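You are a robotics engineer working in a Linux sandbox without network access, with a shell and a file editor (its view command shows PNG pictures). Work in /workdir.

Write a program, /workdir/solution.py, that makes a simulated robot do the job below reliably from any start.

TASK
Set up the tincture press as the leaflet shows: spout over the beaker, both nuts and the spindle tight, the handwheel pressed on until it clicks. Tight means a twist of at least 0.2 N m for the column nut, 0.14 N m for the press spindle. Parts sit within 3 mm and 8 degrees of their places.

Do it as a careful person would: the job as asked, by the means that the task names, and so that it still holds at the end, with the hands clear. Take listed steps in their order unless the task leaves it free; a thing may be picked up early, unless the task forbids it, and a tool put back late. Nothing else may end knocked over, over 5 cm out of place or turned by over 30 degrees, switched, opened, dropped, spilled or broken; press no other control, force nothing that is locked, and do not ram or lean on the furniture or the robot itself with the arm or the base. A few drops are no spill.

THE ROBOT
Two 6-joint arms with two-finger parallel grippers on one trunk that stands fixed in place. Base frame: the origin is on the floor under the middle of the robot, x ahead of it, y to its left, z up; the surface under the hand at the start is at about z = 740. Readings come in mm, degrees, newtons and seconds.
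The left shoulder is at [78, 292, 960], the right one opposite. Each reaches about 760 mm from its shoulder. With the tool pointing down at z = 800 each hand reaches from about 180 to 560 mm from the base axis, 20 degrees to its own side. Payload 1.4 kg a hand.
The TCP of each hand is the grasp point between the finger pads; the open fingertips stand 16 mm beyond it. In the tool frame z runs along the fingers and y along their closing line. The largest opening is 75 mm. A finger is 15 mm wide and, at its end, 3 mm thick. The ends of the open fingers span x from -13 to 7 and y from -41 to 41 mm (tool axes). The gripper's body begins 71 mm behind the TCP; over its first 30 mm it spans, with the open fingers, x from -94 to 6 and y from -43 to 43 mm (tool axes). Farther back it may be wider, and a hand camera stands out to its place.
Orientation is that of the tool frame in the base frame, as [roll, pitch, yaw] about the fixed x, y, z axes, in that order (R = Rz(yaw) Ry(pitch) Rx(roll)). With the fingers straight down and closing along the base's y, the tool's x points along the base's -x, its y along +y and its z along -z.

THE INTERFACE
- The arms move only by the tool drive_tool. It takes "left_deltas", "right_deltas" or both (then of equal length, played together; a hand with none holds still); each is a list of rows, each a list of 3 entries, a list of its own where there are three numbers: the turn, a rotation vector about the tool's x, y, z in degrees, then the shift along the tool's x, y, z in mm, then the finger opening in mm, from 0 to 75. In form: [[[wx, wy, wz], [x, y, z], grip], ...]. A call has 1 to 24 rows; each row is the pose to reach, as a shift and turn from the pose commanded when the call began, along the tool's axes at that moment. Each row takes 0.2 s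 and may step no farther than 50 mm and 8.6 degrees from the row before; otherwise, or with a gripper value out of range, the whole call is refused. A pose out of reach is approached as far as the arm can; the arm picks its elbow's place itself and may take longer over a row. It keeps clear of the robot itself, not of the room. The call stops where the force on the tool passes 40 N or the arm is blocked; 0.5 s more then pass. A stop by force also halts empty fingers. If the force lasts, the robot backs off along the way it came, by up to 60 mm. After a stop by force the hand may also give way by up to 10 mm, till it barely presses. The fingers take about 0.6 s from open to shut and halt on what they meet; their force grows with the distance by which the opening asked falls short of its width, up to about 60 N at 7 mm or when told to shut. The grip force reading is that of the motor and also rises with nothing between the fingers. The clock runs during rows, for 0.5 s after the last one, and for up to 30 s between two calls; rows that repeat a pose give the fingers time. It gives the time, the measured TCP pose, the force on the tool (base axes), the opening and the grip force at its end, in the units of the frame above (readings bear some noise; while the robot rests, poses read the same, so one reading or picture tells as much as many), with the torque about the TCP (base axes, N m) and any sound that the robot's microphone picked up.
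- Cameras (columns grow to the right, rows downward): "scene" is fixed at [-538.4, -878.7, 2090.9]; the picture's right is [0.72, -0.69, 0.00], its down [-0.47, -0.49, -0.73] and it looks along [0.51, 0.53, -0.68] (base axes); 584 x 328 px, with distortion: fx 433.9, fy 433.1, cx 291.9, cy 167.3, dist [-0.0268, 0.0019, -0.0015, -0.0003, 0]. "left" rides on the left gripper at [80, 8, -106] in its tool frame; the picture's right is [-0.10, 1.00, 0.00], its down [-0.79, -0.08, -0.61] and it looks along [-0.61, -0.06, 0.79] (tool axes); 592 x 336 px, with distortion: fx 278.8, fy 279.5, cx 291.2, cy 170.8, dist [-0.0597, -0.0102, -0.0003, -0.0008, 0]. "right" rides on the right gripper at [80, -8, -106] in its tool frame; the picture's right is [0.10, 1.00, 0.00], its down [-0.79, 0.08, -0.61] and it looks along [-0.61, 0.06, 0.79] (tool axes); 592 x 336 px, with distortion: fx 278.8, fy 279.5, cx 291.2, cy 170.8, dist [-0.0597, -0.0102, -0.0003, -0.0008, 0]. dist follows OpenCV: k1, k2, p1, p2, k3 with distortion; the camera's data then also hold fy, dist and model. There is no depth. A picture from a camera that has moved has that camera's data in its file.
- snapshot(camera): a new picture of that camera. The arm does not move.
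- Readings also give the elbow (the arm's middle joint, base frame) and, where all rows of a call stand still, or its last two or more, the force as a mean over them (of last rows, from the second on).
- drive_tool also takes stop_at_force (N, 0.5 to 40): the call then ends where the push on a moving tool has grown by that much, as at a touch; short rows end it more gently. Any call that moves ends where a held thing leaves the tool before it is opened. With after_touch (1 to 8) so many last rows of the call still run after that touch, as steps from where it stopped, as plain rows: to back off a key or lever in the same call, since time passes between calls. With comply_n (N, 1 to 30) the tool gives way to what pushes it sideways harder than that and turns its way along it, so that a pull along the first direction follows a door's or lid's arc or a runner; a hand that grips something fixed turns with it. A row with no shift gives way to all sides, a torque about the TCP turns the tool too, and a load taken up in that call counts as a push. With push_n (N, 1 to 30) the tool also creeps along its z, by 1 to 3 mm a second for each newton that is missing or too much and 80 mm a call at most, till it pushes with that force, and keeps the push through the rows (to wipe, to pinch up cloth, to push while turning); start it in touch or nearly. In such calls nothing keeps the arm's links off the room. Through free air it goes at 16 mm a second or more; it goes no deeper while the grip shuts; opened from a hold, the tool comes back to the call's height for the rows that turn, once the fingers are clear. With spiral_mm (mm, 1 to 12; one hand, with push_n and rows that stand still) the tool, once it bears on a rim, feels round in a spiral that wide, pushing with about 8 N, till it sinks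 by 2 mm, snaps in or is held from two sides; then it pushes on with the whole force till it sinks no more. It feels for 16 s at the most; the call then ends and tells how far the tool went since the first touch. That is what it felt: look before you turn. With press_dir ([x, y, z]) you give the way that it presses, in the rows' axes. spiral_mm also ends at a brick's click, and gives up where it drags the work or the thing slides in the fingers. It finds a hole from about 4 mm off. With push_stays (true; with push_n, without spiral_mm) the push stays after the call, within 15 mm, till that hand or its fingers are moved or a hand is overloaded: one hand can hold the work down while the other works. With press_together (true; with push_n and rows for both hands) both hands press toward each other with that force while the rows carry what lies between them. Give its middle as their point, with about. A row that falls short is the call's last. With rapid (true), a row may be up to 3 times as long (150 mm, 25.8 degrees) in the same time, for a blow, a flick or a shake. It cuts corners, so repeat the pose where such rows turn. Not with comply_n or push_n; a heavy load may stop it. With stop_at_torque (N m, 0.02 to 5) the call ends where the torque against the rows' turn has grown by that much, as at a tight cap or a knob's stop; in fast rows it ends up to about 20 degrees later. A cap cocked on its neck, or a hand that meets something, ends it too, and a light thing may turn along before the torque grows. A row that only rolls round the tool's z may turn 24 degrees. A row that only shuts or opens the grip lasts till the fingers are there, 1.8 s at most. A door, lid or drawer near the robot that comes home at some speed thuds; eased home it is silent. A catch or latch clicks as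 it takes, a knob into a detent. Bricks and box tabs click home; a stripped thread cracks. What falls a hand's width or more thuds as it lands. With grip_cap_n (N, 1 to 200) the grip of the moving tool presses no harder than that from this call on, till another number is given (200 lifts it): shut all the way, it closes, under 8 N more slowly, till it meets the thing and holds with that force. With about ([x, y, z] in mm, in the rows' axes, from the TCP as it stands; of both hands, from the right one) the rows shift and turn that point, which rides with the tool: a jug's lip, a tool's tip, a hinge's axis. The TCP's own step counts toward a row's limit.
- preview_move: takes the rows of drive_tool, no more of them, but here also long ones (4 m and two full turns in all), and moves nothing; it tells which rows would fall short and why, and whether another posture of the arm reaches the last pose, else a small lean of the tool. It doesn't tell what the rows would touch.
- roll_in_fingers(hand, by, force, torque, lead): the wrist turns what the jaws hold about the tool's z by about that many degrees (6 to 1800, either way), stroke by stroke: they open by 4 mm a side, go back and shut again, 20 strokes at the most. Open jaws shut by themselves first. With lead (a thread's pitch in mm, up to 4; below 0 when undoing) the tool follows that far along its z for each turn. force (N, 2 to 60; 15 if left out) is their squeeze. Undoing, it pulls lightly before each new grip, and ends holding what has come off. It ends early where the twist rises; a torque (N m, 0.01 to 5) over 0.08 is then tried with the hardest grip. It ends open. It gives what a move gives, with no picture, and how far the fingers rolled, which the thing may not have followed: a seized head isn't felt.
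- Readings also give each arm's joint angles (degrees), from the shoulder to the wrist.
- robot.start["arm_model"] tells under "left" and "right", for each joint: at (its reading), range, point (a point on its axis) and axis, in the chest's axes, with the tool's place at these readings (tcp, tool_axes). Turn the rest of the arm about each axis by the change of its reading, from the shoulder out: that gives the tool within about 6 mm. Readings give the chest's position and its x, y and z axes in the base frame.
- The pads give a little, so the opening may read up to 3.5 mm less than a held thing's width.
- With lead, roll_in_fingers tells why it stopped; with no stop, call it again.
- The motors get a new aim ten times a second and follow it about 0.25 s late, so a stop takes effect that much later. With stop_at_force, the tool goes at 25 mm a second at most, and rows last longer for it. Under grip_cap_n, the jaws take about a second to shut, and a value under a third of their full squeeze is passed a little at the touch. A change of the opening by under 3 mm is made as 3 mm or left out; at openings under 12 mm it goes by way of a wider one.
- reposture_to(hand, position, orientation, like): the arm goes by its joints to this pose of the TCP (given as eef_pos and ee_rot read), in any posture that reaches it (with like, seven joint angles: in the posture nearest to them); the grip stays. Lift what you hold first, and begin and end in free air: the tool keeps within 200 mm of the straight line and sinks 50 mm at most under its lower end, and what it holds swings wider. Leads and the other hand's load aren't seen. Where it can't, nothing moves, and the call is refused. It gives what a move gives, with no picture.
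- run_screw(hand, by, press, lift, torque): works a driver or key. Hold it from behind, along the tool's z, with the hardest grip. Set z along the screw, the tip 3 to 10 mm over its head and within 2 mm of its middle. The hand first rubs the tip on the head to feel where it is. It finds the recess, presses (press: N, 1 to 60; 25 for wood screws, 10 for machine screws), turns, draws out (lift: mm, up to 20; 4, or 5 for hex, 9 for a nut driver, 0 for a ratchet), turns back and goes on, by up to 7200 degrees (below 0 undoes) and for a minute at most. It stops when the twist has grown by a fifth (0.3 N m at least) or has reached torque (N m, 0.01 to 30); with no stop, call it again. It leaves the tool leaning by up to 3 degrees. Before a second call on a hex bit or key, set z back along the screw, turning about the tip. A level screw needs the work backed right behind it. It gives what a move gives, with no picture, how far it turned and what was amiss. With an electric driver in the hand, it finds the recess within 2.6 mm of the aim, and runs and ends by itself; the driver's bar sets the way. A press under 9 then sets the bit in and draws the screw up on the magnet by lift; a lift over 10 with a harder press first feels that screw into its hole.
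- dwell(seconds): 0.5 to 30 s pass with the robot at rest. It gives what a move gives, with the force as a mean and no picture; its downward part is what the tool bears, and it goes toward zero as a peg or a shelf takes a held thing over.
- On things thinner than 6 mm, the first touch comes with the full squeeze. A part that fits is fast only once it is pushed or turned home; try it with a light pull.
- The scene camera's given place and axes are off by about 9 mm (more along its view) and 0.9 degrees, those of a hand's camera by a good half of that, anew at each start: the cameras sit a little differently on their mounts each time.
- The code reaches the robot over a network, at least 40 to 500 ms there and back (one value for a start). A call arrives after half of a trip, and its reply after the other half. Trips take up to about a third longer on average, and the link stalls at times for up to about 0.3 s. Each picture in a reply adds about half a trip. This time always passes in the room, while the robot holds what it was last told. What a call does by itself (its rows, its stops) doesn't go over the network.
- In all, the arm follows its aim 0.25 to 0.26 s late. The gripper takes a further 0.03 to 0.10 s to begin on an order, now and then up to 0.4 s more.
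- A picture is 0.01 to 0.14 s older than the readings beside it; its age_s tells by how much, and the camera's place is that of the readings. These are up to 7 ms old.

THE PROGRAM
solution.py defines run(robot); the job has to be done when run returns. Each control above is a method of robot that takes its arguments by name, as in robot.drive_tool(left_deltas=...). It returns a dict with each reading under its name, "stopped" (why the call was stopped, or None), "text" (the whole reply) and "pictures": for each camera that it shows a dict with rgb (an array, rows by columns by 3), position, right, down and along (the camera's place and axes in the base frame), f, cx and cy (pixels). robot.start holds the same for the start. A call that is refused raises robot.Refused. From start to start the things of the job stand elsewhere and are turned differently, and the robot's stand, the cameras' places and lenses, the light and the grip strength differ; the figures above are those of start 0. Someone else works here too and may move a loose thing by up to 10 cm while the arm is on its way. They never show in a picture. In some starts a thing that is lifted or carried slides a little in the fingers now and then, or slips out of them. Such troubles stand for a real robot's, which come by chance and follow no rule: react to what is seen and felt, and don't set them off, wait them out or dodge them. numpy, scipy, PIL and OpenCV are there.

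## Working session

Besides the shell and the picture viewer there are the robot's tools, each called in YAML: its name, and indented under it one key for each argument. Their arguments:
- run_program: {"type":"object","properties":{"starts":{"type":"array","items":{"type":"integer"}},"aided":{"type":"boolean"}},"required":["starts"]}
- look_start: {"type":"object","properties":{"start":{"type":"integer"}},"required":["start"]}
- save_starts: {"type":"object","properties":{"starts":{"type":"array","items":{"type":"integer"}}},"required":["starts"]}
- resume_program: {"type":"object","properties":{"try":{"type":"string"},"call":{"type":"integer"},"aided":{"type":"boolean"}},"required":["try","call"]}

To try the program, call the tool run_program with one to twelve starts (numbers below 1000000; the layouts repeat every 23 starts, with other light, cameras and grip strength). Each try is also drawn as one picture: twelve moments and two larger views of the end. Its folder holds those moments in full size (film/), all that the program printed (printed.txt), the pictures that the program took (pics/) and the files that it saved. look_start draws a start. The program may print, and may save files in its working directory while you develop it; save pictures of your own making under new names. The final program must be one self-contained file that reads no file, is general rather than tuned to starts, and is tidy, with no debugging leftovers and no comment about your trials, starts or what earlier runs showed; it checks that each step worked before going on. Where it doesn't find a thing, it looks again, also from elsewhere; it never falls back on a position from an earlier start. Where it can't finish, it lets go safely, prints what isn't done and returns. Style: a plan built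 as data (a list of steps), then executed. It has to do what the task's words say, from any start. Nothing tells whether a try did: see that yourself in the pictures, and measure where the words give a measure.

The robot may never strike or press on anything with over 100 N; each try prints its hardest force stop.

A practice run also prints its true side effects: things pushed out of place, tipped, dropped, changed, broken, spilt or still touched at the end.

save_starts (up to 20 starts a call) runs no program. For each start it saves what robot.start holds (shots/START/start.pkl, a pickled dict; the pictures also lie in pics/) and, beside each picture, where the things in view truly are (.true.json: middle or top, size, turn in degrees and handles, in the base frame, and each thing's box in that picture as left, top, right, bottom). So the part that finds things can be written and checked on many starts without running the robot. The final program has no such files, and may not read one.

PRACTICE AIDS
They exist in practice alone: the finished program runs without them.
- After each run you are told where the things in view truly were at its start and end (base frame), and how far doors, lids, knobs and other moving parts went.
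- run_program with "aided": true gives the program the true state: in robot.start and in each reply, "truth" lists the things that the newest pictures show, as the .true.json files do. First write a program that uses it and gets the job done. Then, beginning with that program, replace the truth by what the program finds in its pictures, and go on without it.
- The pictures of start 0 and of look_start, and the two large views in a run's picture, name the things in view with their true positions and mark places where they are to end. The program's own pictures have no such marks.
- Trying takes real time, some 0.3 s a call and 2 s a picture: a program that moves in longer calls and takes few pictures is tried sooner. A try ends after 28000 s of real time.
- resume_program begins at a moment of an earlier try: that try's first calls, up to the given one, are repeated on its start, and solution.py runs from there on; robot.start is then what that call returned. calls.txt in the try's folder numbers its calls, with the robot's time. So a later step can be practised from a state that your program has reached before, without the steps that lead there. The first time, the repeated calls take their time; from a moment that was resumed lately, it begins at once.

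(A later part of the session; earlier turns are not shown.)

```bash
cd /workdir && cat dev/exp.py dev/x7.py
```

```text
import pickle,traceback,time
np.set_printoptions(precision=1,suppress=True,linewidth=200)
KIND={'press base':'base','small beaker':'beaker','drip pan':'pan','drain plate':'plate','press basket':'basket','herb bundle':'herb','press piston':'piston','pressure block':'block','crossbar':'bar','column nut':'nut','press spindle':'spindle','handwheel':'wheel','screw rest':'rest'}
OUT=open('notes.txt','w')
def note(*a): print(*a,file=OUT,flush=True)
class W: cls=Worker;k=0;tag='';w=None
class Spy:
    def __init__(s,r): s.r=r;s.start=r.start;s.Refused=r.Refused;s.n=0;s.truth={};s.t=0;s.last=[];s.rep=r.start;s.see(r.start)
    def see(s,rep):
        tr=rep.get('truth') or []
        if isinstance(tr,dict):tr=tr.get('things',[])
        s.last=[t for t in tr if t['name'] in KIND] or s.last
        for t in tr:
            if t['name'] in KIND:s.truth[(t['name'],tuple(t['centre'][:2]))]=t
    def __getattr__(s,name):
        def f(**k):
            rep=getattr(s.r,name)(**k);s.n+=1;s.see(rep);s.t=rep.get('time_s',s.t)
            if name!='snapshot':s.rep=rep
            extra=[l for l in rep['text'].split('\n') if l and not l.startswith(('left','right','time_s','chest'))]
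            if extra and name!='snapshot':note('  #',s.n,name,' | '.join(extra)[:400])
            return rep
        return f
def true_things(tr):
    o=[]
    for t in tr:
        k=KIND[t['name']];x,y,z=t['centre'];yaw=t['yaw'];T=on_table(x,y,yaw)
        if k=='pan':T=T@pose(p=[0,11.6,0])
        if k=='spindle':T=pose(rot_z(yaw)@rot_y(-83),[x,y,751])@pose(rot_z(180),[0,0,-42.5])
        o.append(Thing(k,T))
    return o
def align(V,things):
    for a in {v.arm for v in V}:
        q0=np.array([0.,16,82,82,90,0]);B=np.linalg.inv(twists(a.side,q0,forward(a.side,q0)[:3,3]))
        G=grid([0],span(3,3),[0],span(4.5,.9),span(3.6,.9),span(9,1))@B.T;sc=np.zeros(len(G))
        for v in V:
            d=[(t.pose,*v.outline(t,things)) for t in things if v.arm is a]
            if not sum(len(x[1]) for x in d):continue
            P=np.vstack([apply(x[0],x[1]) for x in d]);D=np.vstack([x[2]@x[0][:3,:3].T for x in d]);k=1+len(P)//80;P=P[::k];D=D[::k];uv,n,m=v.linearise(inverse(v.camera()),P,D)
            pts,ax,_=chain(a.side,v.stance.true_joints());Jp=-np.radians(np.cross(ax[None],P[:,None]-pts[None]));Ju=np.einsum('nji,nik->njk',Jp,m)
            sc+=k*v.edge_score(uv+np.einsum('sj,njk->snk',G,Ju),n,2.5).sum(1)
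        a.offset=a.offset+G[sc.argmax()]
def overlay(v,things,S=2,gam=.7):
    im=cv2.resize((255*(v.rgb/255.)**gam).astype(np.uint8),None,fx=S,fy=S,interpolation=cv2.INTER_CUBIC)
    for t in things:
        P,D,w=v.outline(t,things)
        if not len(P):continue
        T=t.pose;uv,n,m=v.linearise(inverse(v.camera()),apply(T,P),D@T[:3,:3].T);d,c=v.find_edges(uv,n,w,2)
        for p,ok in zip(uv,(c>.2)&(np.abs(d)<1.2)):cv2.circle(im,tuple(((p+.5)*S-.5).round().astype(int).tolist()),1,(0,255,0) if ok else (255,0,0),-1)
    return im[::-1,::-1]
def keyname(k):
    w=W.w
    return None if k is None else ('t',w.things.index(k)) if isinstance(k,Thing) else ('a',k.side) if isinstance(k,Arm) else ('s',k.arm.side) if isinstance(k,Stance) else ('m',[a.side for a in w.arms if a.mount is k][0])
def keep(tag,views):
    w=W.w;n=W.r.n
    for v in views:cv2.imwrite(f'o{n:03d}_{tag}_{v.arm.side[0]}.jpg',overlay(v,w.things)[...,::-1])
    pickle.dump(dict(tag=tag,n=n,cams=[(v.arm.side,v.camera(),v.stance.joints) for v in views],arms={a.side:(a.offset,a.mount.local,a.nominal,a.stance.joints,a.stance.play,a.stance.opening,a.aim,a.grip,a.droop,keyname(a.held)) for a in w.arms},things=[(t.kind,t.local,keyname(t.parent),t.pose) for t in w.things],keys=[keyname(k) for k in w.belief.keys],P=w.belief.P,beyond=w.room.beyond.astype(np.float16),truth=W.r.last),open(f's{n:03d}.pkl','wb'))
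def tell(t):
    c=t.middle if t.kind!='pan' else apply(t.pose,[0,-11.6,11]);tr=sorted([x for x in W.r.last if KIND[x['name']]==t.kind],key=lambda x:norm(x['centre']-c))
    return f'{t.kind} s{t.support:.2f} '+(f"err{c-tr[0]['centre']} t{tilt_of(t.pose):.1f}/{tr[0]['tilt']}" if tr else '')
_see=Worker.see
def see(self,arms,*wanted,**k):
    r=_see(self,arms,*wanted,**k);keep(W.tag or 'see',self.views);note('see #',W.r.n,W.tag,arms[0].side[0],*[tell(t) for t in wanted]);return r
Worker.see=see
def setup(robot):
    W.r=r=Spy(robot);W.w=w=W.cls(r);L,R=w.arms;V=[]
    for a in w.arms:
        p=a.pose[:3,3];p[2]=max(p[2],995);a.regain(solve(a.side,hand_pose(p,0,8 if p[2]<1010 else 15)))
    for pair in (((337,460,-30,0),(337,-140,-30,0)),((380,300,-35,3),(380,-380,-60,8)),((260,330,10,0),(280,-340,0,0)),((337,140,25,0),(337,-460,30,0))):
        drive({a:(a.pace(np.array([a.aim,q]))+[q],None) for a,(x,y,yaw,pit) in zip(w.arms,pair) for q in [solve(a.side,hand_pose([x,y,1000],yaw,pit))]})
        V+=[L.look(),R.look()]
    for a in w.arms:a.mount.local=find_mount([v for v in V if v.arm is a],a.nominal)
    for i,v in enumerate(V):v.cover_robot(V[i^1].stance)
    for t in true_things(r.truth.values()):w.belief.put(t,None,t.local,2*ON_TABLE)
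    align(V,w.things);B=w.belief
    for v in V[:-2]:B.reset(v.stance,PLAY)
    for a in w.arms:B.reset(a,.1*offset_prior(a.side))
    for rep in range(2):
        for t in sorted(w.things,key=lambda t:-t.shape.radius):t.support=max([B.match(v,t,.5) for v in V])
    for v in V[:-2]:B.forget(v.stance)
    for a in w.arms:B.P[B.block(a),B.block(a)]+=.3*offset_prior(a.side)*0+np.eye(6)*.1
    w.room.mark_free();note('offsets',L.offset,R.offset,*[tell(t) for t in w.things]);keep('survey',V[-2:])
    return w
def restore(robot,path):
    d=pickle.load(open(path,'rb'));W.r=r=Spy(robot);r.n=d['n'];W.w=w=W.cls.__new__(W.cls);w.belief=B=Belief();w.things=B.things;w.room=Room(w.things);w.room.beyond=d['beyond'].astype(np.float32);w.link=Link(r);w.arms=[];K={None:None}
    w.things+=[Thing(k,l) for k,l,o,_ in d['things']]
    for i,t in enumerate(w.things):K['t',i]=t
    for h in SIGN:
        a=Arm.__new__(Arm);a.robot=w.link;a.side=h;a.belief=B;a.offset,m,a.nominal,j,play,op,a.aim,a.grip,a.droop,held=d['arms'][h];a.mount=Mount(m);a.stance=Stance(a,j,op,play);a.held=K[held];w.arms.append(a);K['a',h]=a;K['s',h]=a.stance;K['m',h]=a.mount
    w.arms[0].other,w.arms[1].other=w.arms[::-1]
    for t,x in zip(w.things,d['things']):t.parent=K[x[2]]
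    B.keys=[K[k] for k in d['keys']];B.P=d['P'];return w
def get(k,i=0): return [t for t in W.w.things if t.kind==k][i]
def st(a,tag,T=None):
    rep=W.r.rep;note(' ',tag,'#',W.r.n,'t',W.r.t,a.side[0],'at',a.pose[:3,3],'' if T is None else f'err {a.pose[:3,3]-T[:3,3]}','defl',a.aim+a.sag-a.joints,'W',a.wrench(a.pose[:3,3]).round(2).tolist(),'open',a.stance.opening,rep[a.side+'_grasp_force'])
def guard(f):
    def run(robot):
        try:f(robot)
        except Exception:note(traceback.format_exc());print('EXC')
    return run
_drive=drive;LOG=open('drives.pkl','wb')
def drive(moves,**k):
    pre={a:(a.joints,a.aim) for a in moves}
    try:return _drive(moves,**k)
    finally:
        for a in moves:pickle.dump(dict(n=W.r.n,side=a.side,before=pre[a],rows=np.array(moves[a][0]),after=a.joints,held=a.held and a.held.kind,by=traceback.extract_stack()[-3].name),LOG);LOG.flush()
import os
@dataclass
class Seat:
    on: str
    at: tuple
    height: float
    entry: float
    slack: float = 1.1
    drop: float = 0.0
    holes: tuple = (0.0,)
    sink: float = 4.0
SEATS=dict(beaker=Seat('base',BEAKER_RING,20,4),pan=Seat('base',PEDESTAL,62,6),plate=Seat('pan',(0,0),65,21,1.6),basket=Seat('plate',(0,0),65,12),herb=Seat('basket',(0,0),75,60,2.5,29),
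  piston=Seat('basket',(0,0),123,12),block=Seat('piston',(0,0),148,5),bar=Seat('base',PEDESTAL,178.5,26.5,holes=(-72,72),sink=6),nut=Seat('base',COLUMNS[0],196.3,8.7),spindle=Seat('bar',(0,0),170,30.5),wheel=Seat('spindle',(0,0),243,12))
def tr(t):
    c=sorted([x for x in W.r.last if KIND[x['name']]==t.kind],key=lambda x:norm(x['centre']-t.middle))
    return (c[0]['centre'][2]-740,c[0]['yaw'],c[0]['tilt']) if c else None
def rel(t,S):
    D=inverse(S)@t.pose;return D[:3,3],rotvec(D[:3,:3])
def fmt(t,S):
    p,r=rel(t,S);return f'rel {p} {r[:2]} s{t.support:.2f} {tr(t)}'
def place(seat,yaw=0,h=0):
    on=get(seat.on);p=apply(on.pose,np.r_[seat.at,on.shape.height if seat.on!='base' else 0]);return pose(rot_z(yaw_of(get('base').pose)+yaw),[p[0],p[1],TABLE+seat.height+h])
def look(w,eyes,t,seat,slip=0):
    if slip and isinstance(t.parent,Arm):w.belief.let_slip(t,slip)
    return w.see(eyes,*dict.fromkeys([get('base'),get(seat.on),t]))
def watch(w,arm,seat):
    o=arm.other;q=w.room.vantage(o,apply(place(seat),grid(seat.holes,[0],seat.entry+np.array([-12,-4,4,12,20.]))))
    if q is None:note('no vantage');return [arm]
    w.travel(o,q,0);return [arm,o]
def enter(w,arm,t,seat,yaw,observe,check=True):
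    S=lambda h=0:place(seat,yaw,h);goal=lambda h:S(h)@inverse(t.local);entry=seat.entry
    w.travel(arm,goal(entry+16));eyes=watch(w,arm,seat) if observe else [arm];look(w,eyes,t,seat,1)
    note(' #',W.r.n,'hover',fmt(t,S()),'pitch',round(180-tilt_of(arm.pose)),'reach',round(norm(t.position[:2]-shoulder(arm.side)[:2])))
    for trial in range(3):
        for k in range(4):
            arc=twists(arm.side,arm.stance.true_joints(),t.position)[:3,1]
            e=arm.settle(forward(arm.side,solve(arm.side,goal(entry))+np.array([0,5/arc[2],0,0,0,0])),speed=8);look(w,eyes,t,seat,.3)
            pts=np.outer(seat.holes,[1,0,0.]);off=apply(t.pose,pts)-apply(S(entry),pts);up=off[:,2].mean();err=norm((off-arc*up/arc[2])[:,:2]).max()
            note(' #',W.r.n,'settle',f'{np.abs(e).max():.1f} err {err:.1f}',fmt(t,S()))
            if err<seat.slack+.2*k:break
        q=arm.aim.copy();q[1]=arm.joints[1]-(up+4)/arc[2]-arm.sag[1]+STICTION[1]*arm.friction[1]+.3
        arm.run(list(np.linspace(arm.aim,q,6)[1:])+[q]);look(w,eyes,t,seat,.5);note(' #',W.r.n,'touch',fmt(t,S()),'lag',(arm.aim+arm.sag-arm.joints))
        to=max(entry-seat.sink,0) if seat.holes[0] or not check else seat.drop
        arm.push(goal(to),t.position,0 if seat.drop else 4);look(w,eyes,t,seat,1);note(' #',W.r.n,'press',fmt(t,S()),'lag',(arm.aim+arm.sag-arm.joints))
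        if rel(t,S())[0][2]<to+3 or not check:return eyes
        arm.glide(goal(entry+8),speed=8)
        if len(eyes)==1:eyes=watch(w,arm,seat)
        look(w,eyes,t,seat,1)
    raise Setback('not in')
def take(w,t,seat):
    for k in range(3):
        try:
            arm=w.fetch(t,place(seat,0,seat.drop)@turns_of(t),seat.entry+14-seat.drop);note('  in hand',t.local[:3,3],'open',arm.opening,tr(t),f's{t.support:.2f}');return arm
        except Setback as e:
            note('SETBACK',e)
            if not ('not where' in str(e) or 'missed' in str(e)) or k==2:raise
            for a in w.arms:
                if a.pose[2,3]<900:a.jaws(min(75,HANDLING[t.kind].width+HANDLING[t.kind].gap),3);a.glide(backed_off(a.pose,60));w.see([a])
            refind(w,t)
def refind(w,t):
    c=[x for x in true_things(W.r.last) if x.kind==t.kind and not any(o is not t and o.kind==t.kind and norm(o.position-x.position)<20 for o in w.things)]
    if c:note('moved',t.kind,c[0].middle-t.middle);w.belief.put(t,None,c[0].local,2*ON_TABLE)
def best_turn(w,arm,t,seat):
    c=w.room.seat_costs(arm.side,t,place(seat,0,seat.drop)@turns_of(t),inverse(t.local)[None],seat.entry+14-seat.drop)[:,0];note('  cost',c.min().round(1));return HANDLING[t.kind].turns[c.argmin()]
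def release(w,arm,t,seat,yaw,eyes):
    base=get('base');arm.relax();T=raised(t.pose,-seat.drop);w.let_go(arm,base,inverse(base.pose)@T,(2,2,2,2,2,2));look(w,eyes,t,seat);note(' #',W.r.n,'placed',fmt(t,place(seat,yaw)))
    p,r=rel(t,place(seat,yaw));z=tr(t)
    if z and (abs(z[0]-seat.height-t.shape.middle[2])>(6 if t.kind in('block','wheel') else 2.5) or z[2]>4):raise Setback('badly placed')
    w.belief.put(t,base,inverse(base.pose)@pose(rot_z(yaw_of(t.pose)),place(seat)[:3,3]),(1,1,.5,.3,.3,2));look(w,eyes,t,seat)
def do_simple(w,k,observe=False):
    t=get(k);W.tag=k;seat=SEATS[k];arm=take(w,t,seat);yaw=best_turn(w,arm,t,seat);eyes=enter(w,arm,t,seat,yaw,observe)
    if k=='bar':
        for n in range(4):
            arm.push(place(seat,yaw)@inverse(t.local),t.position,3+2*n);look(w,eyes,t,seat,1);note(' #',W.r.n,'down',fmt(t,place(seat,yaw)))
            if rel(t,place(seat,yaw))[0][2]<2:break
    release(w,arm,t,seat,yaw,eyes)
def sweeps(w,arm,t,T,grips,opening,rise=0):
    H=(T@turns_of(t))[:,None]@grips;c=w.room.costs(arm.side,[(H,opening),(raised(H,-8),opening)][:1],[t]);e=w.room.costs(arm.side,[(x,opening) for x in (raised(H,rise),backed_off(H,15),backed_off(H,32))],[t])
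    if np.isinf((c+e).min()):raise Setback('no sweep')
    ok=c<c.min()+3;n=np.cumprod([np.roll(ok,k,0) for k in range(19)],0).sum(0);i,g=best_of(c+e-n)
    return g,(i-n[i,g]+1)*7.5,i*7.5
def stroke(arm,T,grip,a,b,F,turn=7):
    rows=arm.line([T@pose(rot_z(x))@grip for x in np.linspace(a,b,13)[1:]],shift=35,turn=turn);axis=T[:3,3]+grip[2,3]*UP
    J=[twists(arm.side,q+arm.offset,axis) for q in rows]
    rows=[q+np.degrees(j[:3]).T@(0,0,-F)/1000/STIFFNESS for q,j in zip(arm.led(rows),J)];return rows+rows[-1:]
def screw(w,arm,t,seat,hi,lo,limit,force,eyes):
    base=get('base');h=HANDLING[t.kind];grip=inverse(t.local);z=rel(t,place(seat))[0][2];S=lambda:place(seat,0,z);total=0;tight=0
    if len(eyes)>1:w.park(arm.other)
    for k in range(limit):
        arm.run(stroke(arm,S(),grip,hi,lo,4 if k<3 else 1.5));axis=S()[:3,3]+grip[2,3]*UP
        lag=rotvec(arm.pose[:3,:3]@(S()@pose(rot_z(lo))@grip)[:3,:3].T)[2];tq=W.r.rep[arm.side+'_torque'];total+=hi-lo;zh=(arm.pose@inverse(grip))[2,3]-place(seat)[2,3];jl=arm.aim+arm.sag-arm.joints
        if k==0:
            look(w,[arm],t,seat,1);note(' #',W.r.n,'first',fmt(t,place(seat)));z=rel(t,place(seat))[0][2];z0=arm.pose[2,3]
            arm.push(arm.pose,t.position,-4);look(w,[arm],t,seat,1);note(' #',W.r.n,'pull rose',round(arm.pose[2,3]-z0,1),fmt(t,place(seat)))
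            if arm.pose[2,3]-z0>4:
                note('NOT ENGAGED');arm.settle(place(seat,lo,seat.entry+5)@inverse(t.local));look(w,[arm],t,seat,1);arm.push(place(seat,lo,z-1)@inverse(t.local),t.position,3)
                look(w,[arm],t,seat,1);note(' #',W.r.n,'again',fmt(t,place(seat)))
            arm.relax()
        arm.run([arm.joints-arm.sag]*4,[0,0,h.width+12,h.width+12]);w.belief.put(t,base,inverse(base.pose)@S(),(.5,.5,2,1.5,1.5,1));arm.held=None
        if k==0:
            old,back=grip,(lo,hi);grips=pinch(3,6,np.arange(0,91,10.)) if t.kind=='nut' else pinch(59,7,np.arange(0,91,10.))
            g,lo,hi=sweeps(w,arm,t,raised(S(),-6 if t.kind=='nut' else -12),grips,h.width+12);grip=grips[g];note('   regrip pitch',g*10,lo,hi)
            arm.run(stroke(arm,S(),old,*back,0,8));arm.glide(backed_off(arm.pose,30),speed=10);w.travel(arm,backed_off(S()@pose(rot_z(hi))@grip,30));look(w,[arm],t,seat);arm.glide(S()@pose(rot_z(hi))@grip,speed=10)
        else:arm.run(stroke(arm,S(),grip,lo,hi,0,8))
        look(w,[arm],t,seat);z=rel(t,place(seat))[0][2]
        note(f' #{W.r.n} stroke {k} total {total:.0f} lag {lag:.1f} Tz {tq[2]}',jl,f'zh {zh:.1f}',fmt(t,place(seat)));tight+=lag>2.2 and k>0
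        if z>seat.entry+3 or tr(t) and tr(t)[2]>12 or tr(t) and tr(t)[0]<150:raise Setback('off')
        if k<2 or tight>1 or norm(arm.pose[:3,3]-(S()@pose(rot_z(hi))@grip)[:3,3])>3:arm.settle(S()@pose(rot_z(hi))@grip)
        if tight>1:break
        arm.jaws(0,3,grip_cap_n=force)
        if abs(arm.opening-h.width)>4:raise Setback(f'open {arm.opening}')
    return grip,S(),hi
def wind(w,arm,t,S,torques):
    arm.jaws(0,4,grip_cap_n=60);axis=S[:3,3]+[0,0,arm.pose[2,3]-S[2,3]]
    for tq in torques:
        for rep in range(2):
            y0=arm.pose;q=arm.joints+arm.strain(axis,torque=(0,0,-tq));arm.run(list(np.linspace(arm.aim,q-arm.sag,3)[1:])+arm.shaken(q,1.2,6))
            note(' #',W.r.n,'wind',tq,'turned',rotvec(arm.pose[:3,:3]@y0[:3,:3].T),'Tz',arm.wrench(axis)[5].round(2),W.r.rep[arm.side+'_torque'])
        w.see([arm]);note('   ',tr(t))
    arm.relax();arm.jaws(HANDLING[t.kind].width+12,3);arm.glide(backed_off(arm.pose,30),speed=10)
def do_thread(w,t,seat,n,force,torques,observe=True):
    W.tag=t.kind;arm=take(w,t,seat)
    _,lo,hi=sweeps(w,arm,t,place(seat,0,seat.entry),inverse(t.local)[None],HANDLING[t.kind].width+12,18);note('  sweep',lo,hi)
    eyes=enter(w,arm,t,seat,hi,observe,False)
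    if t.kind=='spindle':
        arm.push(place(seat,hi,10)@inverse(t.local),t.position,3);look(w,eyes,t,seat,1);note(' #',W.r.n,'down',fmt(t,place(seat)))
    grip,S,hi=screw(w,arm,t,seat,hi,lo,n,force,eyes);wind(w,arm,t,S,torques)
def do_wheel(w):
    t=get('wheel');W.tag='wheel';seat=SEATS['wheel'];seat.height=get('spindle').position[2]-740+73
    arm=take(w,t,seat);yaw=best_turn(w,arm,t,seat);eyes=enter(w,arm,t,seat,yaw,True,False);goal=lambda:place(seat,yaw,max(0,rel(t,place(seat))[0][2]-2))@inverse(t.local)
    for f in (7,11,15,20,25,30):
        q=arm.joints_for(goal())+arm.strain(t.position,(0,0,-f));txt=arm.run(list(np.linspace(arm.aim,q,6)[1:])+arm.shaken(q,1.2,6));look(w,eyes,t,seat,1);note(' #',W.r.n,'press',f,fmt(t,place(seat,yaw)),W.r.rep[arm.side+'_ft_force'])
        if 'click' in txt:break
    release(w,arm,t,seat,yaw,eyes)
def attempt(w,f,*a,**k):
    try:f(w,*a,**k);note('DONE',W.tag,W.r.t);return True
    except Setback as e:
        note('FAILED',W.tag,e,W.r.t)
        for arm in w.arms:
            try:
                if arm.held:
                    t=arm.held;arm.glide(raised(arm.pose,35),speed=8);w.set_down(arm,on_table(*w.free_spots(t)[0][:2],yaw_of(t.pose))@HANDLING[t.kind].resting)
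                elif norm(arm.pose[:2,3]-get('base').position[:2])<130:arm.jaws(min(75,arm.opening+14),3);arm.glide(backed_off(arm.pose,40))
            except Setback as e:note('   recover',e)
        if any(a.held for a in w.arms):raise
@guard
def run(robot):
    w=setup(robot);base=get('base');mode=int(robot.start['pictures']['scene']['rgb'].sum())%2;note('mode',mode,{k:v for k,v in os.environ.items() if 'THREAD' in k})
    if mode:all(attempt(w,do_simple,k) for k in 'beaker pan plate basket herb piston block'.split())
    if not attempt(w,do_simple,'bar',True):return
    nuts=sorted([x for x in w.things if x.kind=='nut'],key=lambda x:x.position[0]);cols=sorted(COLUMNS,key=lambda c:apply(base.pose,np.r_[c,0])[0])
    for i in range(2-mode):attempt(w,do_thread,nuts[i],Seat('base',cols[i],196.3,8.7),22,(20,12)[i],(.3,.45,.6,.8,1.1) if i else (.3,.45))
    if attempt(w,do_thread,get('spindle'),SEATS['spindle'],32,15,(.25,.4)):attempt(w,do_wheel)
```

```bash
cd /workdir && cat dev/mock.py dev/mk2.sh dev/pf.py tmp/p1.py dev/ld.py dev/sh.py dev/nt.sh dev/dr.py dev/lay.py dev/truth.py; ls runs shots | head -120
```

```text
# kinematic stand-in for the robot: python dev/mock.py LAYOUT [scene-parity]; runs solution.py in tmp/mock/LAYOUT
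import os;os.environ['OPENBLAS_NUM_THREADS']=os.environ['OMP_NUM_THREADS']='1'
import sys,pickle,time,types,numpy as np,cv2;cv2.setNumThreads(1);sys.path.insert(0,'/workdir/dev')
from truth import truth,KIND
L=int(sys.argv[1]);d=f'/workdir/tmp/mock/{L}';os.makedirs(d,exist_ok=True);os.chdir(d)
S=types.ModuleType('S');sys.modules['S']=S;exec(compile(open(os.environ.get('SOL','/workdir/solution.py')).read(),'solution.py','exec'),S.__dict__);globals().update({k:v for k,v in S.__dict__.items() if k[0]!='_' and k not in('KIND','d','S','L')})
NAME={v:k for k,v in KIND.items()};rng=np.random.default_rng(L)
HOME=dict(beaker=[(0,-45.5,20)],pan=[(0,22,62)],plate=[(0,22,65)],basket=[(0,22,65)],herb=[(0,22,75)],piston=[(0,22,123)],block=[(0,22,148)],bar=[(0,22,178.5)],nut=[(72,22,196.3),(-72,22,196.3)],spindle=[(0,22,170)],wheel=[(0,22,243)])
import warnings;warnings.simplefilter('ignore',UserWarning)
ENTRY=dict(beaker=4,pan=6,plate=21,basket=12,herb=60,piston=12,block=5,bar=26.5,nut=8.7,spindle=30,wheel=12)
class Mock:
    class Refused(Exception):pass
    def __init__(s):
        s.start=pickle.load(open(f'/workdir/shots/{L}/start.pkl','rb'));s.t=0;s.n=0;s.pics=0;s.q={h:read_joints(s.start,h) for h in SIGN};s.cmd={h:forward(h,s.q[h]) for h in SIGN};s.op={h:75. for h in SIGN};s.held={h:None for h in SIGN};s.things=[];s.said=set();s.cpu=time.process_time();s.on={}
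        s.mount={h:inverse(s.cmd[h])@picture_pose(s.start['pictures'][h]) for h in SIGN}
        if len(sys.argv)>2:s.start['pictures']['scene']['rgb']=np.array([int(sys.argv[2])])
        for k,x,y,yaw in truth(L):
            if k=='leaflet':continue
            T=on_table(x,y,yaw)
            if k=='pan':T=T@pose(p=[0,11.6,0])
            if k=='spindle':T=pose(rot_z(yaw)@rot_y(-83),[x,y,751])@pose(rot_z(180),[0,0,-42.5])
            s.things.append(Thing(k,T))
        s.base=[t for t in s.things if t.kind=='base'][0];s.start['truth']=s.truth()
    def truth(s):
        o=[]
        for t in s.things:
            T=t.pose;c=apply(T,np.array([0,-11.6,11.])) if t.kind=='pan' else t.middle;o.append(dict(name=NAME[t.kind],centre=c.round().tolist(),yaw=round(float(bearing(-T[:3,2]) if t.kind=='spindle' and tilt_of(T)>45 else yaw_of(T))),tilt=round(float(tilt_of(T)))))
        return o
    def say(s,key,*a):
        if key not in s.said:s.said.add(key);print(f'  [{s.n} {getattr(getattr(S,"W",None),"tag","")}]',*key,*a)
    def reply(s,text=''):
        r=dict(stopped=None,text=text,time_s=s.t,truth=s.truth())
        for h in SIGN:T=forward(h,s.q[h]);r.update({h+'_eef_pos':T[:3,3].tolist(),h+'_ee_rot':Rotation.from_matrix(T[:3,:3]).as_euler('xyz',degrees=True).tolist(),h+'_opening':s.op[h],h+'_grasp_force':0,h+'_torque':[0,0,0],h+'_ft_force':[0,0,0]})
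        return r
    def tick(s,dt):s.n+=1;c=time.process_time();s.t+=dt+c-s.cpu;s.cpu=c
    def snapshot(s,camera):
        s.tick(.4);s.pics+=1;p=dict(s.start['pictures'][camera])
        if camera!='scene':C=forward(camera,s.q[camera])@s.mount[camera];p.update(position=C[:3,3],right=C[:3,0],down=C[:3,1],along=C[:3,2])
        return dict(pictures={camera:p},text='',stopped=None,truth=s.truth())
    def reposture_to(s,hand,position,orientation,like=None):
        s.tick(1);s.go(hand,pose(Rotation.from_euler('xyz',orientation,degrees=True).as_matrix(),position),s.op[hand] if not s.held[hand] else 0);return s.reply()
    def home(s,t):
        p=apply(inverse(s.base.pose),t.position)
        return next((np.array(x) for x in HOME.get(t.kind,[]) if norm(p[:2]-x[:2])<5),None)
    def go(s,h,T,grip):
        s.cmd[h]=T;q=solve(h,T)
        if slack(q)<-6.5:s.say(('beyond reach',h,s.n//5),q.round())
        s.q[h]=np.clip(q,LOW,HIGH)+SAG;H=forward(h,s.q[h]);text='';t=s.held[h][0] if s.held[h] else None
        if t is not None:
            _,local,width=s.held[h];N=H@local;x=s.home(t)
            if t is s.base:
                c=apply(inverse(local),np.array([0,0,5.]));a=apply(t.pose,c);b=apply(H,np.array([0,0,5.]));m=t.position;turn=wrap(bearing(b-m)-bearing(a-m))*.5;M=turned(t.pose,turn,m);t.local=shifted(M,(b-apply(M,c))*[1,1,0])
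            elif t.kind in('nut','spindle') and x is not None and t.position[2]-TABLE-x[2]<(8.8 if t.kind=='nut' else 16) and (t in s.on or N[2,3]<t.position[2]):
                z=s.on.setdefault(t,8.7 if t.kind=='nut' else 15);a=wrap(yaw_of(N)-yaw_of(t.pose));z2=z+a/360*3;B=s.base.pose
                s.on[t]=max(z2,0);P=pose(rot_z(yaw_of(N)),apply(B,x+[0,0,s.on[t]]));s.q[h]=solve(h,P@pose(rot_z(3. if z2<0 else 0))@inverse(local));t.parent=s.base;t.local=inverse(B)@P
            else:
                floor=TABLE-apply(N,t.shape.skin)[:,2].min()
                if x is not None and t.position[2]>TABLE+10 and N[2,3]<TABLE+x[2]+ENTRY[t.kind]:
                    floor=TABLE+x[2]-N[2,3];N=pose(rot_z(yaw_of(N)),apply(s.base.pose,x+[0,0,max(0,-floor)]));s.q[h]=solve(h,N@inverse(local));text='a click' if t.kind=='wheel' and floor>25 else ''
                elif floor>0:N=raised(N,floor);s.q[h]=solve(h,N@inverse(local))
                t.parent=None;t.local=N
            if grip>width+1:
                s.held[h]=None;x=s.home(t)
                if t is s.base or t in s.on:pass
                elif x is not None:t.local=pose(rot_z(yaw_of(inverse(s.base.pose)@t.pose)),x);t.parent=s.base
                else:
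                    fall=apply(t.pose,t.shape.skin)[:,2].min()-TABLE
                    if fall>8:s.say(('DROPPED',t.kind,s.n),round(fall))
                    t.local=raised(t.pose,-fall) if t.kind=='spindle' else on_table(*t.position[:2],yaw_of(t.pose))
        if s.held[h] is None:
            if grip<s.op[h]-.5:
                ys=np.arange(-s.op[h]/2,s.op[h]/2,.25);pad=np.array([[[x,y,z] for y in ys] for x,z in((0,12),(0,4),(-8,4),(-3,-4),(5,8),(-8,12))])
                for t in sorted(s.things,key=lambda t:t.kind in('base','bar')):
                    hit=ys[(t.shape.distance(apply(inverse(t.pose)@H,pad.reshape(-1,3)))<.1).reshape(6,-1).any(0)]
                    if len(hit) and hit[-1]-hit[0]>grip:
                        grip=hit[-1]-hit[0];s.held[h]=(t,shifted(inverse(H)@t.pose,[0,-(hit[0]+hit[-1])/2*(t.parent is None and t is not s.base),0]),grip);break
            s.op[h]=grip
        P,R=arm_balls(h,s.q[h],s.op[h]);o=[k for k in SIGN if k!=h][0];P2,R2=arm_balls(o,s.q[o],s.op[o]);a,b=R>5,R2>5;tag=getattr(getattr(S,"W",None),"tag","")
        gap=(norm(P[a][:,None]-P2[b])-R[a][:,None]-R2[b]).min()
        if gap<58:s.say(('arms near',tag),round(gap))
        gap=(PLATFORM.distance(P[6:])-R[6:]-np.where(R[6:]>34,16,0)).min()
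        if gap<0:s.say(('platform',tag),round(gap))
        for t in s.things:
            if not(s.held[h] and t is s.held[h][0]) and (gap:=(t.shape.distance(apply(inverse(t.pose),P))-R).min())<-1.5 and t.kind!=tag:s.say(('touch',t.kind,tag),round(gap,1))
            if s.held[h] and t is not s.held[h][0] and t.parent is None and t is not s.base and t.shape.distance(apply(inverse(t.pose)@s.held[h][0].pose,s.held[h][0].shape.skin)).min()<0:s.say(('load hits',t.kind,tag))
        return text
    def drive_tool(s,left_deltas=None,right_deltas=None,**k):
        rows={h:r for h,r in(('left',left_deltas),('right',right_deltas)) if r};C={h:s.cmd[h] for h in rows};n=len(next(iter(rows.values())));assert 1<=n<=24;text=''
        for i in range(n):
            for h,r in rows.items():
                T=C[h]@pose(rot(r[i][0]),r[i][1]);assert row_length(s.cmd[h],T,50,8.6)<=1 and 0<=r[i][2]<=75,'row too long';text+=s.go(h,T,r[i][2])
        s.tick(.2*n+.75);return s.reply(text)
M=Mock()
def match(self,view,thing,needed=.4,guesses=None):
    if len(view.outline(thing,self.things)[0])<14:return 0.
    c=min([t for t in M.things if t.kind==thing.kind],key=lambda t:norm(t.middle-thing.middle))
    if norm(c.middle-thing.middle)>(14 if thing.kind!='herb' else 25):return .1
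    T=c.pose
    if thing.kind not in('base','bar','pan','rest'):z=thing.pose[:3,2];a=np.cross(z,T[:3,2]);T=pose(rot(np.degrees(a))@thing.pose[:3,:3],T[:3,3])
    elif thing.kind=='bar' and T[:3,0]@thing.pose[:3,0]<0:T=T@pose(rot_z(180))
    thing.local=T if thing.parent is None else inverse(thing.parent.pose)@T;self.reset(thing,np.full(6,.3));return .8
S.Belief.match=match;S.find_mount=lambda views,nominal:nominal;S.align=lambda *a:None
if hasattr(S,'keep'):S.keep=lambda *a:None
if hasattr(S,'find_parts'):S.MOCK=M;exec(open('/workdir/dev/mock_find.py').read())
S.run(M);print(f'L{L} t {M.t:.0f} calls {M.n} pics {M.pics} cpu {time.process_time():.0f} not home:',[t.kind for t in M.things if t.kind in HOME and (t.parent is None or M.on.get(t,0)>0)])
# usage: mk2.sh "L parity" ... ; runs mocks two at a time
printf '%s\n' "$@" | xargs -P2 -I{} sh -c 'set -- {}; python dev/mock.py {} > tmp/m$1.txt 2>&1'
for a in "$@"; do set -- $a; cat tmp/m$1.txt | tail -${N:-12}; grep -h "FAIL\|SETB\|Error" tmp/mock/$1/notes.txt | cut -c1-150; done
# parametric shape fit: pf(kind, make, params)
import sys;sys.path.insert(0,'dev')
from fit import *
import fit as F_
def pf(kind,make,par,loose=(1,1,1,1,1,1),size=260,runs='012,013,014',far=270,cap=40,show=10,need=.4,its=3,prep=None,sig=1.5):
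    runs=[r[5:] for p in runs.split(',') for r in sorted(glob.glob(f'runs/{p}*'))];names=list(par);x=np.array([par[k] for k in names],float);C=collect(runs,kind,far,cap)
    for it in range(its+1):
        mk=lambda y:make(**dict(zip(names,y)));SHAPES[kind]=S=mk(x);H=np.eye(len(x))/sig**2;b=np.zeros(len(x));ims=[];sup=[];S2=[mk(x+.01*e) for e in np.eye(len(x))];met={}
        for run,n,i,j in C:
            B,V=state(run,n);v=V[j];t=B.things[i];B.loosen(t,loose);s=B.match(v,t,need,prep(t) if prep else None)
            if s<need:continue
            sup.append(s)
            if len(ims)<show:ims.append(crop(v,t,B.things,size));cv2.putText(ims[-1],f'{run[1:3]}_{run[9:]}/{n}{v.arm.side[0]} {s:.2f}',(2,12),0,.4,(255,255,0),1)
            P,D,w=v.outline(t,B.things);T=t.pose;eye=apply(inverse(T),v.camera()[:3,3]);P0=S.outline(eye)[0];idx=norm(P[:,None]-P0).argmin(1)
            lab=np.concatenate([np.full(len(p),10*a+c) for a,pc in enumerate(S.pieces) for c,(p,_) in enumerate(pc.edges(eye,S.step))])[idx]
            X=apply(T,P);uv,nn,m=v.linearise(inverse(v.camera()),X,D@T[:3,:3].T);d,c=v.find_edges(uv,nn,w,3);sl=np.einsum('nik,nk->ni',m,nn);J=np.c_[sl,np.radians(np.cross(X-t.middle,sl))];sl=sl@T[:3,:3]
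            for l,ok in zip(lab,(c>.2)&(abs(d)<1.2)):met.setdefault(l,[]).append(ok)
            A=np.array([((Q[idx]-P)*sl).sum(1)/.01 if len(Q)==len(P0) else 0*d for s2 in S2 for Q in [s2.outline(eye)[0]]]).T;A[np.abs(A)>10]=0;w=c/(1+d*d)*4
            Hp=J.T@(J*w[:,None])+np.diag([1,1,1,2,2,2.]);G=A.T@(J*w[:,None])@inverse(Hp);H+=A.T@(A*w[:,None])-G@(J*w[:,None]).T@A;b+=A.T@(w*d)-G@J.T@(w*d)
        if it<its:x=x+np.clip(1.3*np.linalg.solve(H,b),-1.5,1.5)
    print(kind,len(sup),'support',np.round(np.percentile(sup,[10,50,90]),2),{k:round(float(y),1) for k,y in zip(names,x)},'met',{int(k):round(float(np.mean(y)),2) for k,y in sorted(met.items())})
    return ims+[np.zeros((size,size,3),np.uint8)]*(show-len(ims))
import sys;sys.path.insert(0,'dev')
from pf import *
def pan(w,z0,b0,f,ri,zi,rr,zr):
    L=61.8
    return Shape(Drum(38,0,22,"s",hollow=True),Ring(38,0,near_half=True),Ring(ri,zi),Ring(rr,zr,wire=True),Box((-w-.6,-L,b0),(w+.6,-38,b0+1.5),False),*[l for s in (-1,1) for l in (Line((s*w,-38,z0),(s*w,-L,z0),True),Line((s*(w+.6),-38,b0),(s*(w+.6),-L,b0)),Line((s*w,-L,z0),(s*w,-L,b0),True))],Line((-w,-L,f),(w,-L,f),True),step=2.5)
ims=pf('pan',pan,dict(w=6.4,z0=13.8,b0=5.2,f=6,ri=36.4,zi=3,rr=37.3,zr=22),its=3,loose=(1,1,.5,1.,1.,2),cap=30,size=325,show=12,prep=lambda t:[t.local@pose(rot_z(a)) for a in span(30,5)],sig=.5)
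tile(ims,4)
from off import *
def picfile(run,n):
    snaps=[int(l.split()[0]) for l in open(f'/workdir/runs/{run}/calls.txt') if 'snapshot' in l]
    pics=sorted([f for f in glob.glob(f'/workdir/runs/{run}/pics/*.png') if 'scene' not in f and not f.split('/')[-1].startswith('000')],key=lambda f:int(f.split('/')[-1].split('_')[0]))
    return pics[snaps.index(n)-len(snaps)]
def state(run,n):
    d=pickle.load(open(f'/workdir/runs/{run}/s{n:03d}.pkl','rb'));arms={}
    for h in SIGN:
        a=Arm.__new__(Arm);a.side=h;a.offset,m,a.nominal,j,play,op,a.aim,a.grip,a.droop,held=d['arms'][h];a.mount=Mount(m);a.stance=Stance(a,j,op,play);arms[h]=a
    things=[Thing(k,l) for k,l,o,_ in d['things']];K={None:None,**{('t',i):t for i,t in enumerate(things)}}
    for h,a in arms.items():K['a',h]=a;K['s',h]=a.stance;K['m',h]=a.mount;a.held=K[d['arms'][h][-1]];a.other=arms['left' if h=='right' else 'right']
    for t,x in zip(things,d['things']):t.parent=K[x[2]]
    B=Belief();B.things+=things;B.keys=[K[k] for k in d['keys']];B.P=d['P'];V=[]
    for i,(h,_,_) in enumerate(d['cams']):
        v=View(load(picfile(run,n-len(d["cams"])+1+i)),arms[h].stance);v.cover_robot(arms[h].other.stance);V.append(v)
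    B.truth=d['truth'];B.arms=arms;B.get=lambda k,i=0:[t for t in things if t.kind==k][i]
    return B,V
import sys,glob,cv2,numpy as np
# usage: sh.py run cols scale crop(w,h) n1 n2 ... ; prefix p for raw picture
run=sys.argv[1];cols=int(sys.argv[2]);S=float(sys.argv[3]);w,h=map(int,sys.argv[4].split(','));ims=[]
for a in sys.argv[5:]:
    r=run
    if '/' in a:r,a=a.split('/')
    off=(0,0)
    if '@' in a:a,o=a.split('@');off=tuple(map(int,o.split(',')))
    if a[0]=='p':
        from ld import picfile;f=picfile(r,int(a[1:]));im=cv2.imread(f);im=cv2.resize((255*(im/255.)**.7).astype(np.uint8),None,fx=2,fy=2,interpolation=cv2.INTER_CUBIC)[::-1,::-1]
    else:
        side=a[-1] if a[-1] in 'lr' else '';f=sorted(glob.glob(f'/workdir/runs/{r}/o{int(a.rstrip("lr")):03d}_*{side}.jpg'))[0];im=cv2.imread(f)
    H,W=im.shape[:2];x=int(np.clip(W//2-w+off[0],0,W-2*w));y=int(np.clip(H//2-h+off[1],0,H-2*h));im=cv2.resize(im[y:y+2*h,x:x+2*w],None,fx=S/2,fy=S/2,interpolation=cv2.INTER_AREA if S<2 else cv2.INTER_CUBIC)
    cv2.putText(im,a,(3,14),0,.5,(0,255,255),1);ims.append(im)
ims+=[0*ims[0]]*(-len(ims)%cols);cv2.imwrite('/workdir/tmp/a.png',np.vstack([np.hstack(ims[i:i+cols]) for i in range(0,len(ims),cols)]))
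# usage: nt.sh run-prefix starts... ; compact notes
p=$1; shift
for s in "$@"; do echo "== $s"; grep -v '^offsets\|^see #\|^  File\|^    \S\|^     *[~^]\|^Traceback' runs/${p}_start$s/notes.txt | sed 's/np.float64//g;s/  */ /g;s/\[ /[/g' | cut -c1-${C:-170}; done
import sys;sys.path.insert(0,'dev')
from off import *
def drives(run):
    h=open(f'runs/{run}/drives.pkl','rb');D=[]
    while 1:
        try:D.append(pickle.load(h))
        except EOFError:return D
if __name__=='__main__':
    for d in drives(sys.argv[1]):
        if int(sys.argv[2])<=d['n']<=int(sys.argv[3]):print(d['n'],d['side'][0],d['by'],len(d['rows']),'q',d['after'].round(1),'lag',(d['rows'][-1]-d['after']).round(1))
from off import *
COL=dict(base=(60,60,140),beaker=(200,200,120),pan=(150,150,150),plate=(220,220,220),basket=(100,100,100),herb=(40,140,60),piston=(230,230,255),block=(40,80,180),bar=(180,180,180),nut=(0,200,255),spindle=(255,160,160),wheel=(255,100,0),rest=(0,0,255))
K=.21
def px(p):return np.c_[(820-p[...,1])*K,(860-p[...,0])*K].astype(np.int32)
def draw(T,title,extra=(),s=None):
    im=np.full((int(860*K),int(1700*K),3),30,np.uint8)
    for h in SIGN:
        c=tuple(px(shoulder(h)[None])[0].tolist());cv2.circle(im,c,3,(255,255,255),-1);cv2.circle(im,c,int(480*K),(70,70,70),1)
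    for t in T:
        cv2.fillConvexPoly(im,cv2.convexHull(px(apply(t.pose,t.shape.skin))),COL[t.kind])
        if t.kind=='base':
            for c in COLUMNS+(BEAKER_RING,):cv2.circle(im,tuple(px(apply(t.pose,np.r_[c,0])[None])[0].tolist()),2,(255,255,255) if c in COLUMNS else (0,200,255),-1)
    for P in extra:cv2.polylines(im,[cv2.convexHull(px(apply(P,SHAPES['base'].skin)))],True,(0,255,0))
    if s is not None:
        for k,x,y,yaw in truth(s):
            if k=='leaflet':cv2.polylines(im,[px(apply(on_table(x,y,yaw),np.array([[-200,0,0],[200,0,0.]])))],False,(255,255,255))
    cv2.putText(im,title,(3,14),0,.45,(0,255,255),1);im[-1]=im[:,-1]=120;return im[...,::-1]
if __name__=='__main__':tile([draw(true_things(s),str(s),s=s) for s in range(23)],4)
import json,glob,numpy as np
from PIL import Image
KIND={'press base':'base','small beaker':'beaker','drip pan':'pan','drain plate':'plate','press basket':'basket','herb bundle':'herb','press piston':'piston','pressure block':'block','crossbar':'bar','column nut':'nut','press spindle':'spindle','handwheel':'wheel','screw rest':'rest','leaflet':'leaflet'}
LEAF={0:(698,-18,-90),2:(791,173,-91),3:(794,-17,-88),5:(819,276,-88),8:(751,-132,-94),11:(772,-92,-96),13:(766,-229,-93),20:(793,128,-86)}
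def truth(s):
    s%=23;T={}
    for c in ('scene','left','right'):
        for t in json.load(open(f'/workdir/shots/{s}/pics/000_{c}.true.json'))['things']:
            if t['name'] in KIND:T[(t['name'],tuple(t['centre']))]=(KIND[t['name']],t['centre'][0],t['centre'][1],t['yaw'])
    o=list(T.values())
    if s==19:o.append(('rest',588,-450,-90))
    if s in LEAF and not any(t[0]=='leaflet' for t in o):o.append(('leaflet',*LEAF[s]))
    return o
def load(f):
    d=json.load(open(f[:-4]+'.json'));d['rgb']=np.array(Image.open(f).convert('RGB'));return d
runs:
003_start1
004_start1
005_start11
006_start1
007_start1
008_start1
009_start1
009_start2
010_start0
010_start11
010_start13
010_start15
010_start18
010_start19
010_start2
010_start20
010_start3
010_start5
010_start7
010_start8
011_start17
011_start6
012_start1
012_start14
012_start20
012_start6
013_start1
013_start13
013_start21
013_start7
014_start0
014_start12
014_start13
014_start21
014_start6
014_start7
015_start3
016_start0
016_start13
016_start14
016_start21
016_start23
016_start29
016_start36
016_start6
016_start7
016_start8
017_start0
017_start13
017_start14
017_start23
017_start6
017_start7
017_start8

shots:
0
1
10
11
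12
13
14
15
16
17
18
19
2
20
21
22
23
24
3
4
46
5
6
7
8
9
```

```bash
cd /workdir && cat dev/off.py dev/fit.py; cat mk.sh; cat tmp/feas.py; ls runs/017_start0 | head -30; ls runs/010_start0/pics
```

```text
import sys,glob,pickle,time;sys.path.insert(0,'/workdir/dev')
for f in sorted(glob.glob('/workdir/src/[a-y]_*.py')): exec(compile(open(f).read(),f,'exec'))
from truth import truth,load
from PIL import Image
import vis0
np.set_printoptions(precision=2,suppress=True,linewidth=220)
def true_things(s):
    o=[]
    for k,x,y,yaw in truth(s):
        if k=='leaflet':continue
        T=on_table(x,y,yaw)
        if k=='pan':T=T@pose(p=[0,11.6,0])
        if k=='spindle':T=pose(rot_z(yaw)@rot_y(-83),[x,y,751])@pose(rot_z(180),[0,0,-42.5])
        o.append(Thing(k,T))
    return o
def overlay(v,things,S=2,others=None,gam=.7,cov=False):
    im=cv2.resize((255*(v.rgb/255.)**gam).astype(np.uint8),None,fx=S,fy=S,interpolation=cv2.INTER_CUBIC)
    if cov:
        for c in cv2.findContours(v.covered,cv2.RETR_LIST,cv2.CHAIN_APPROX_SIMPLE)[0]:cv2.polylines(im,[c*S],True,(255,255,0))
    for t in things:
        P,D,w=v.outline(t,things if others is None else others)
        if not len(P):continue
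        T=t.pose;uv,n,m=v.linearise(inverse(v.camera()),apply(T,P),D@T[:3,:3].T);d,c=v.find_edges(uv,n,w,2)
        for p,ok in zip(uv,(c>.2)&(np.abs(d)<1.2)):cv2.circle(im,tuple(((p+.5)*S-.5).round().astype(int).tolist()),1,(0,255,0) if ok else (255,0,0),-1)
    return im[::-1,::-1]
def tile(ims,cols,out='tmp/a.png'):
    ims=list(ims)+[0*ims[0]]*(-len(ims)%cols);Image.fromarray(np.vstack([np.hstack(ims[i:i+cols]) for i in range(0,len(ims),cols)])).save(out)
# per-edge shape residuals from saved close views
import sys;sys.path.insert(0,'dev')
from ld import *
def labelled(v,t,others):
    P,D,w=v.outline(t,others);eye=apply(inverse(t.pose),v.camera()[:3,3]);lab={}
    for i,pc in enumerate(t.shape.pieces):
        for j,(p,d) in enumerate(pc.edges(eye,t.shape.step)):
            kind='box' if isinstance(pc,Box) else 's' if abs(d[0,2])>.9 else f'z{p[0,2]:.1f}'
            for x in p:lab[x.tobytes()]=(i,kind)
    return P,D,w,[lab[x.tobytes()] for x in P]
def collect(runs,kind,far=270,cap=40):
    out=[]
    for run in runs:
        for f in sorted(glob.glob(f'runs/{run}/s[0-9]*.pkl')):
            d=pickle.load(open(f,'rb'));n=d['n']
            for i,(k,l,o,T) in enumerate(d['things']):
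                if k!=kind:continue
                for j,(h,C,_) in enumerate(d['cams']):
                    p=apply(inverse(C),apply(T,SHAPES[k].middle))
                    if norm(p)<far and p[2]>.75*norm(p):out.append((run,n,i,j))
    rng=np.random.default_rng(0);rng.shuffle(out);return out[:cap]
def crop(v,t,others,size=260):
    P=v.outline(t,others)[0];uv=v.pixels(apply(t.pose,P));c=(uv.max(0)+uv.min(0))/2;h=(uv.max(0)-uv.min(0)).max()/2+8;S=size/2/h
    A=np.array([[-S,0,size/2+S*c[0]],[0,-S,size/2+S*c[1]]]);im=cv2.warpAffine((255*(v.rgb/255.)**.7).astype(np.uint8),A,(size,size),flags=cv2.INTER_CUBIC)
    P,D,w=v.outline(t,others);T=t.pose;uv,n,m=v.linearise(inverse(v.camera()),apply(T,P),D@T[:3,:3].T);d,c=v.find_edges(uv,n,w,2)
    for p,ok in zip(uv@A[:,:2].T+A[:,2],(c>.2)&(np.abs(d)<1.2)):cv2.circle(im,tuple(p.round().astype(int).tolist()),1,(0,255,0) if ok else (255,0,0),-1)
    return im
def fit(runs,kind,far=270,cap=40,show=8,need=.45):
    keys={};rows=[];ims=[];stat={};sup=[]
    for run,n,i,j in collect(runs,kind,far,cap):
        B,V=state(run,n);v=V[j];t=B.things[i];B.loosen(t,(1,1,1,1,1,1));s=B.match(v,t,need)
        if s<need:continue
        sup.append(s)
        if len(ims)<show:ims.append(crop(v,t,B.things));cv2.putText(ims[-1],f'{run[1:3]}_{run[9:]}/{n}{v.arm.side[0]} {s:.2f}',(2,12),0,.4,(255,255,0),1)
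        P,D,w,lab=labelled(v,t,B.things);T=t.pose;X=apply(T,P);uv,nn,m=v.linearise(inverse(v.camera()),X,D@T[:3,:3].T);d,c=v.find_edges(uv,nn,w,3);sl=np.einsum('nik,nk->ni',m,nn)
        J=np.c_[sl,np.radians(np.cross(X-t.middle,sl))];sl=sl@T[:3,:3];E=[]
        for k,(pi,kd) in enumerate(lab):
            st=stat.setdefault((pi,kd),[0,0]);st[0]+=1;st[1]+=(c[k]>.2)&(abs(d[k])<1.2)
            if kd=='box':continue
            pc=t.shape.pieces[pi];E.append((k,keys.setdefault((pi,kd,'r'),len(keys)),sl[k,:2]@unit(P[k,:2]-pc.at)))
            if kd!='s':E.append((k,keys.setdefault((pi,kd,'z'),len(keys)),sl[k,2]))
        rows.append((J,E,d,c/(1+d*d)*4))
    H=np.eye(len(keys))*.5;b=np.zeros(len(keys))
    for J,E,d,w in rows:
        A=np.zeros((len(d),len(keys)))
        for k,c,x in E:A[k,c]=x
        Hp=J.T@(J*w[:,None])+np.diag([1,1,1,2,2,2.]);G=A.T@(J*w[:,None])@inverse(Hp);H+=A.T@(A*w[:,None])-G@(J*w[:,None]).T@A;b+=A.T@(w*d)-G@J.T@(w*d)
    x=np.linalg.solve(H,b);print(kind,len(rows),'support',np.round(np.percentile(sup,[10,50,90]),2) if sup else '')
    for (pi,kd),(a,g) in sorted(stat.items()):print('  ',pi,getattr(SHAPES[kind].pieces[pi],'r',''),kd,f'n{a/len(rows):.0f} met{g/a:.2f}',*[f'd{c}{x[keys[pi,kd,c]]:+.1f}' for c in 'rz' if (pi,kd,c) in keys])
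    return ims
if __name__=='__main__':
    runs=[r[5:] for p in sys.argv[1].split(',') for r in sorted(glob.glob(f'runs/{p}*'))];ims=[]
    for k in sys.argv[3:]:
        o=fit(runs,k,far=420 if k=='base' else 270,show=int(sys.argv[2]));ims+=o+[np.zeros((260,260,3),np.uint8)]*(int(sys.argv[2])-len(o))
    tile(ims,5)
cat src/[a-y]_*.py dev/exp.py $(for f in "$@"; do echo dev/$f.py; done) > solution.py; python -m py_compile solution.py
import sys;sys.path.insert(0,'dev')
from off import *
SE=dict(beaker=((0,-45.5,20),18),pan=((0,22,62),20),plate=((0,22,65),35),basket=((0,22,65),26),herb=((0,22,102),47),piston=((0,22,123),26),block=((0,22,148),19),bar=((0,22,178.5),40),nut=((72,22,196.3),23),spindle=((0,22,170),45),wheel=((0,22,243),26))
for s in range(23):
    T=true_things(s);room=Room(T);room.mark_free();base=[t for t in T if t.kind=='base'][0];out=[]
    for k,(p,rise) in SE.items():
        for i,t in enumerate([t for t in T if t.kind==k]):
            h=HANDLING[k];S=base.pose@pose(p=np.array(p)*[1-2*i,1,1]);places=t.pose@(np.eye(4)[None] if k=='spindle' else turns_of(t))
            a=np.array([room.table_costs(sd,t,places,h.grips).min(0) for sd in SIGN]);g=np.array([room.seat_costs(sd,t,S@turns_of(t),h.grips,rise).min(0) for sd in SIGN])
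            out.append(k[:3]+('!T' if np.isinf(a.min()) else '')+('!S' if np.isinf(g.min()) else '')+('' if (a+g).min()<a.min()+g.min()+1.5 or np.isinf(a.min()+g.min()) else '~' if np.isfinite((a+g).min()) else '*'));t.local=raised(S,-27 if k=='herb' else 0)
    print(s,base.position[:2],round(yaw_of(base.pose)),*[o for o in out if len(o)>3])
calls.txt
drives.pkl
film
film.png
notes.txt
o014_survey_l.jpg
o014_survey_r.jpg
o017_bar_l.jpg
o019_bar_l.jpg
o022_bar_l.jpg
o025_bar_l.jpg
o029_bar_l.jpg
o029_bar_r.jpg
o032_bar_l.jpg
o032_bar_r.jpg
o035_bar_l.jpg
o035_bar_r.jpg
o038_bar_l.jpg
o038_bar_r.jpg
o041_bar_l.jpg
o041_bar_r.jpg
o044_bar_l.jpg
o044_bar_r.jpg
o047_bar_l.jpg
o047_bar_r.jpg
o050_bar_l.jpg
o050_bar_r.jpg
o053_bar_l.jpg
o053_bar_r.jpg
o056_bar_l.jpg
000_left.json
000_left.png
000_right.json
000_right.png
000_scene.json
000_scene.png
004_left.json
004_left.png
005_right.json
005_right.png
008_left.json
008_left.png
009_right.json
009_right.png
011_left.json
011_left.png
012_right.json
012_right.png
015_left.json
015_left.png
016_right.json
016_right.png
018_left.json
018_left.png
019_right.json
019_right.png
```

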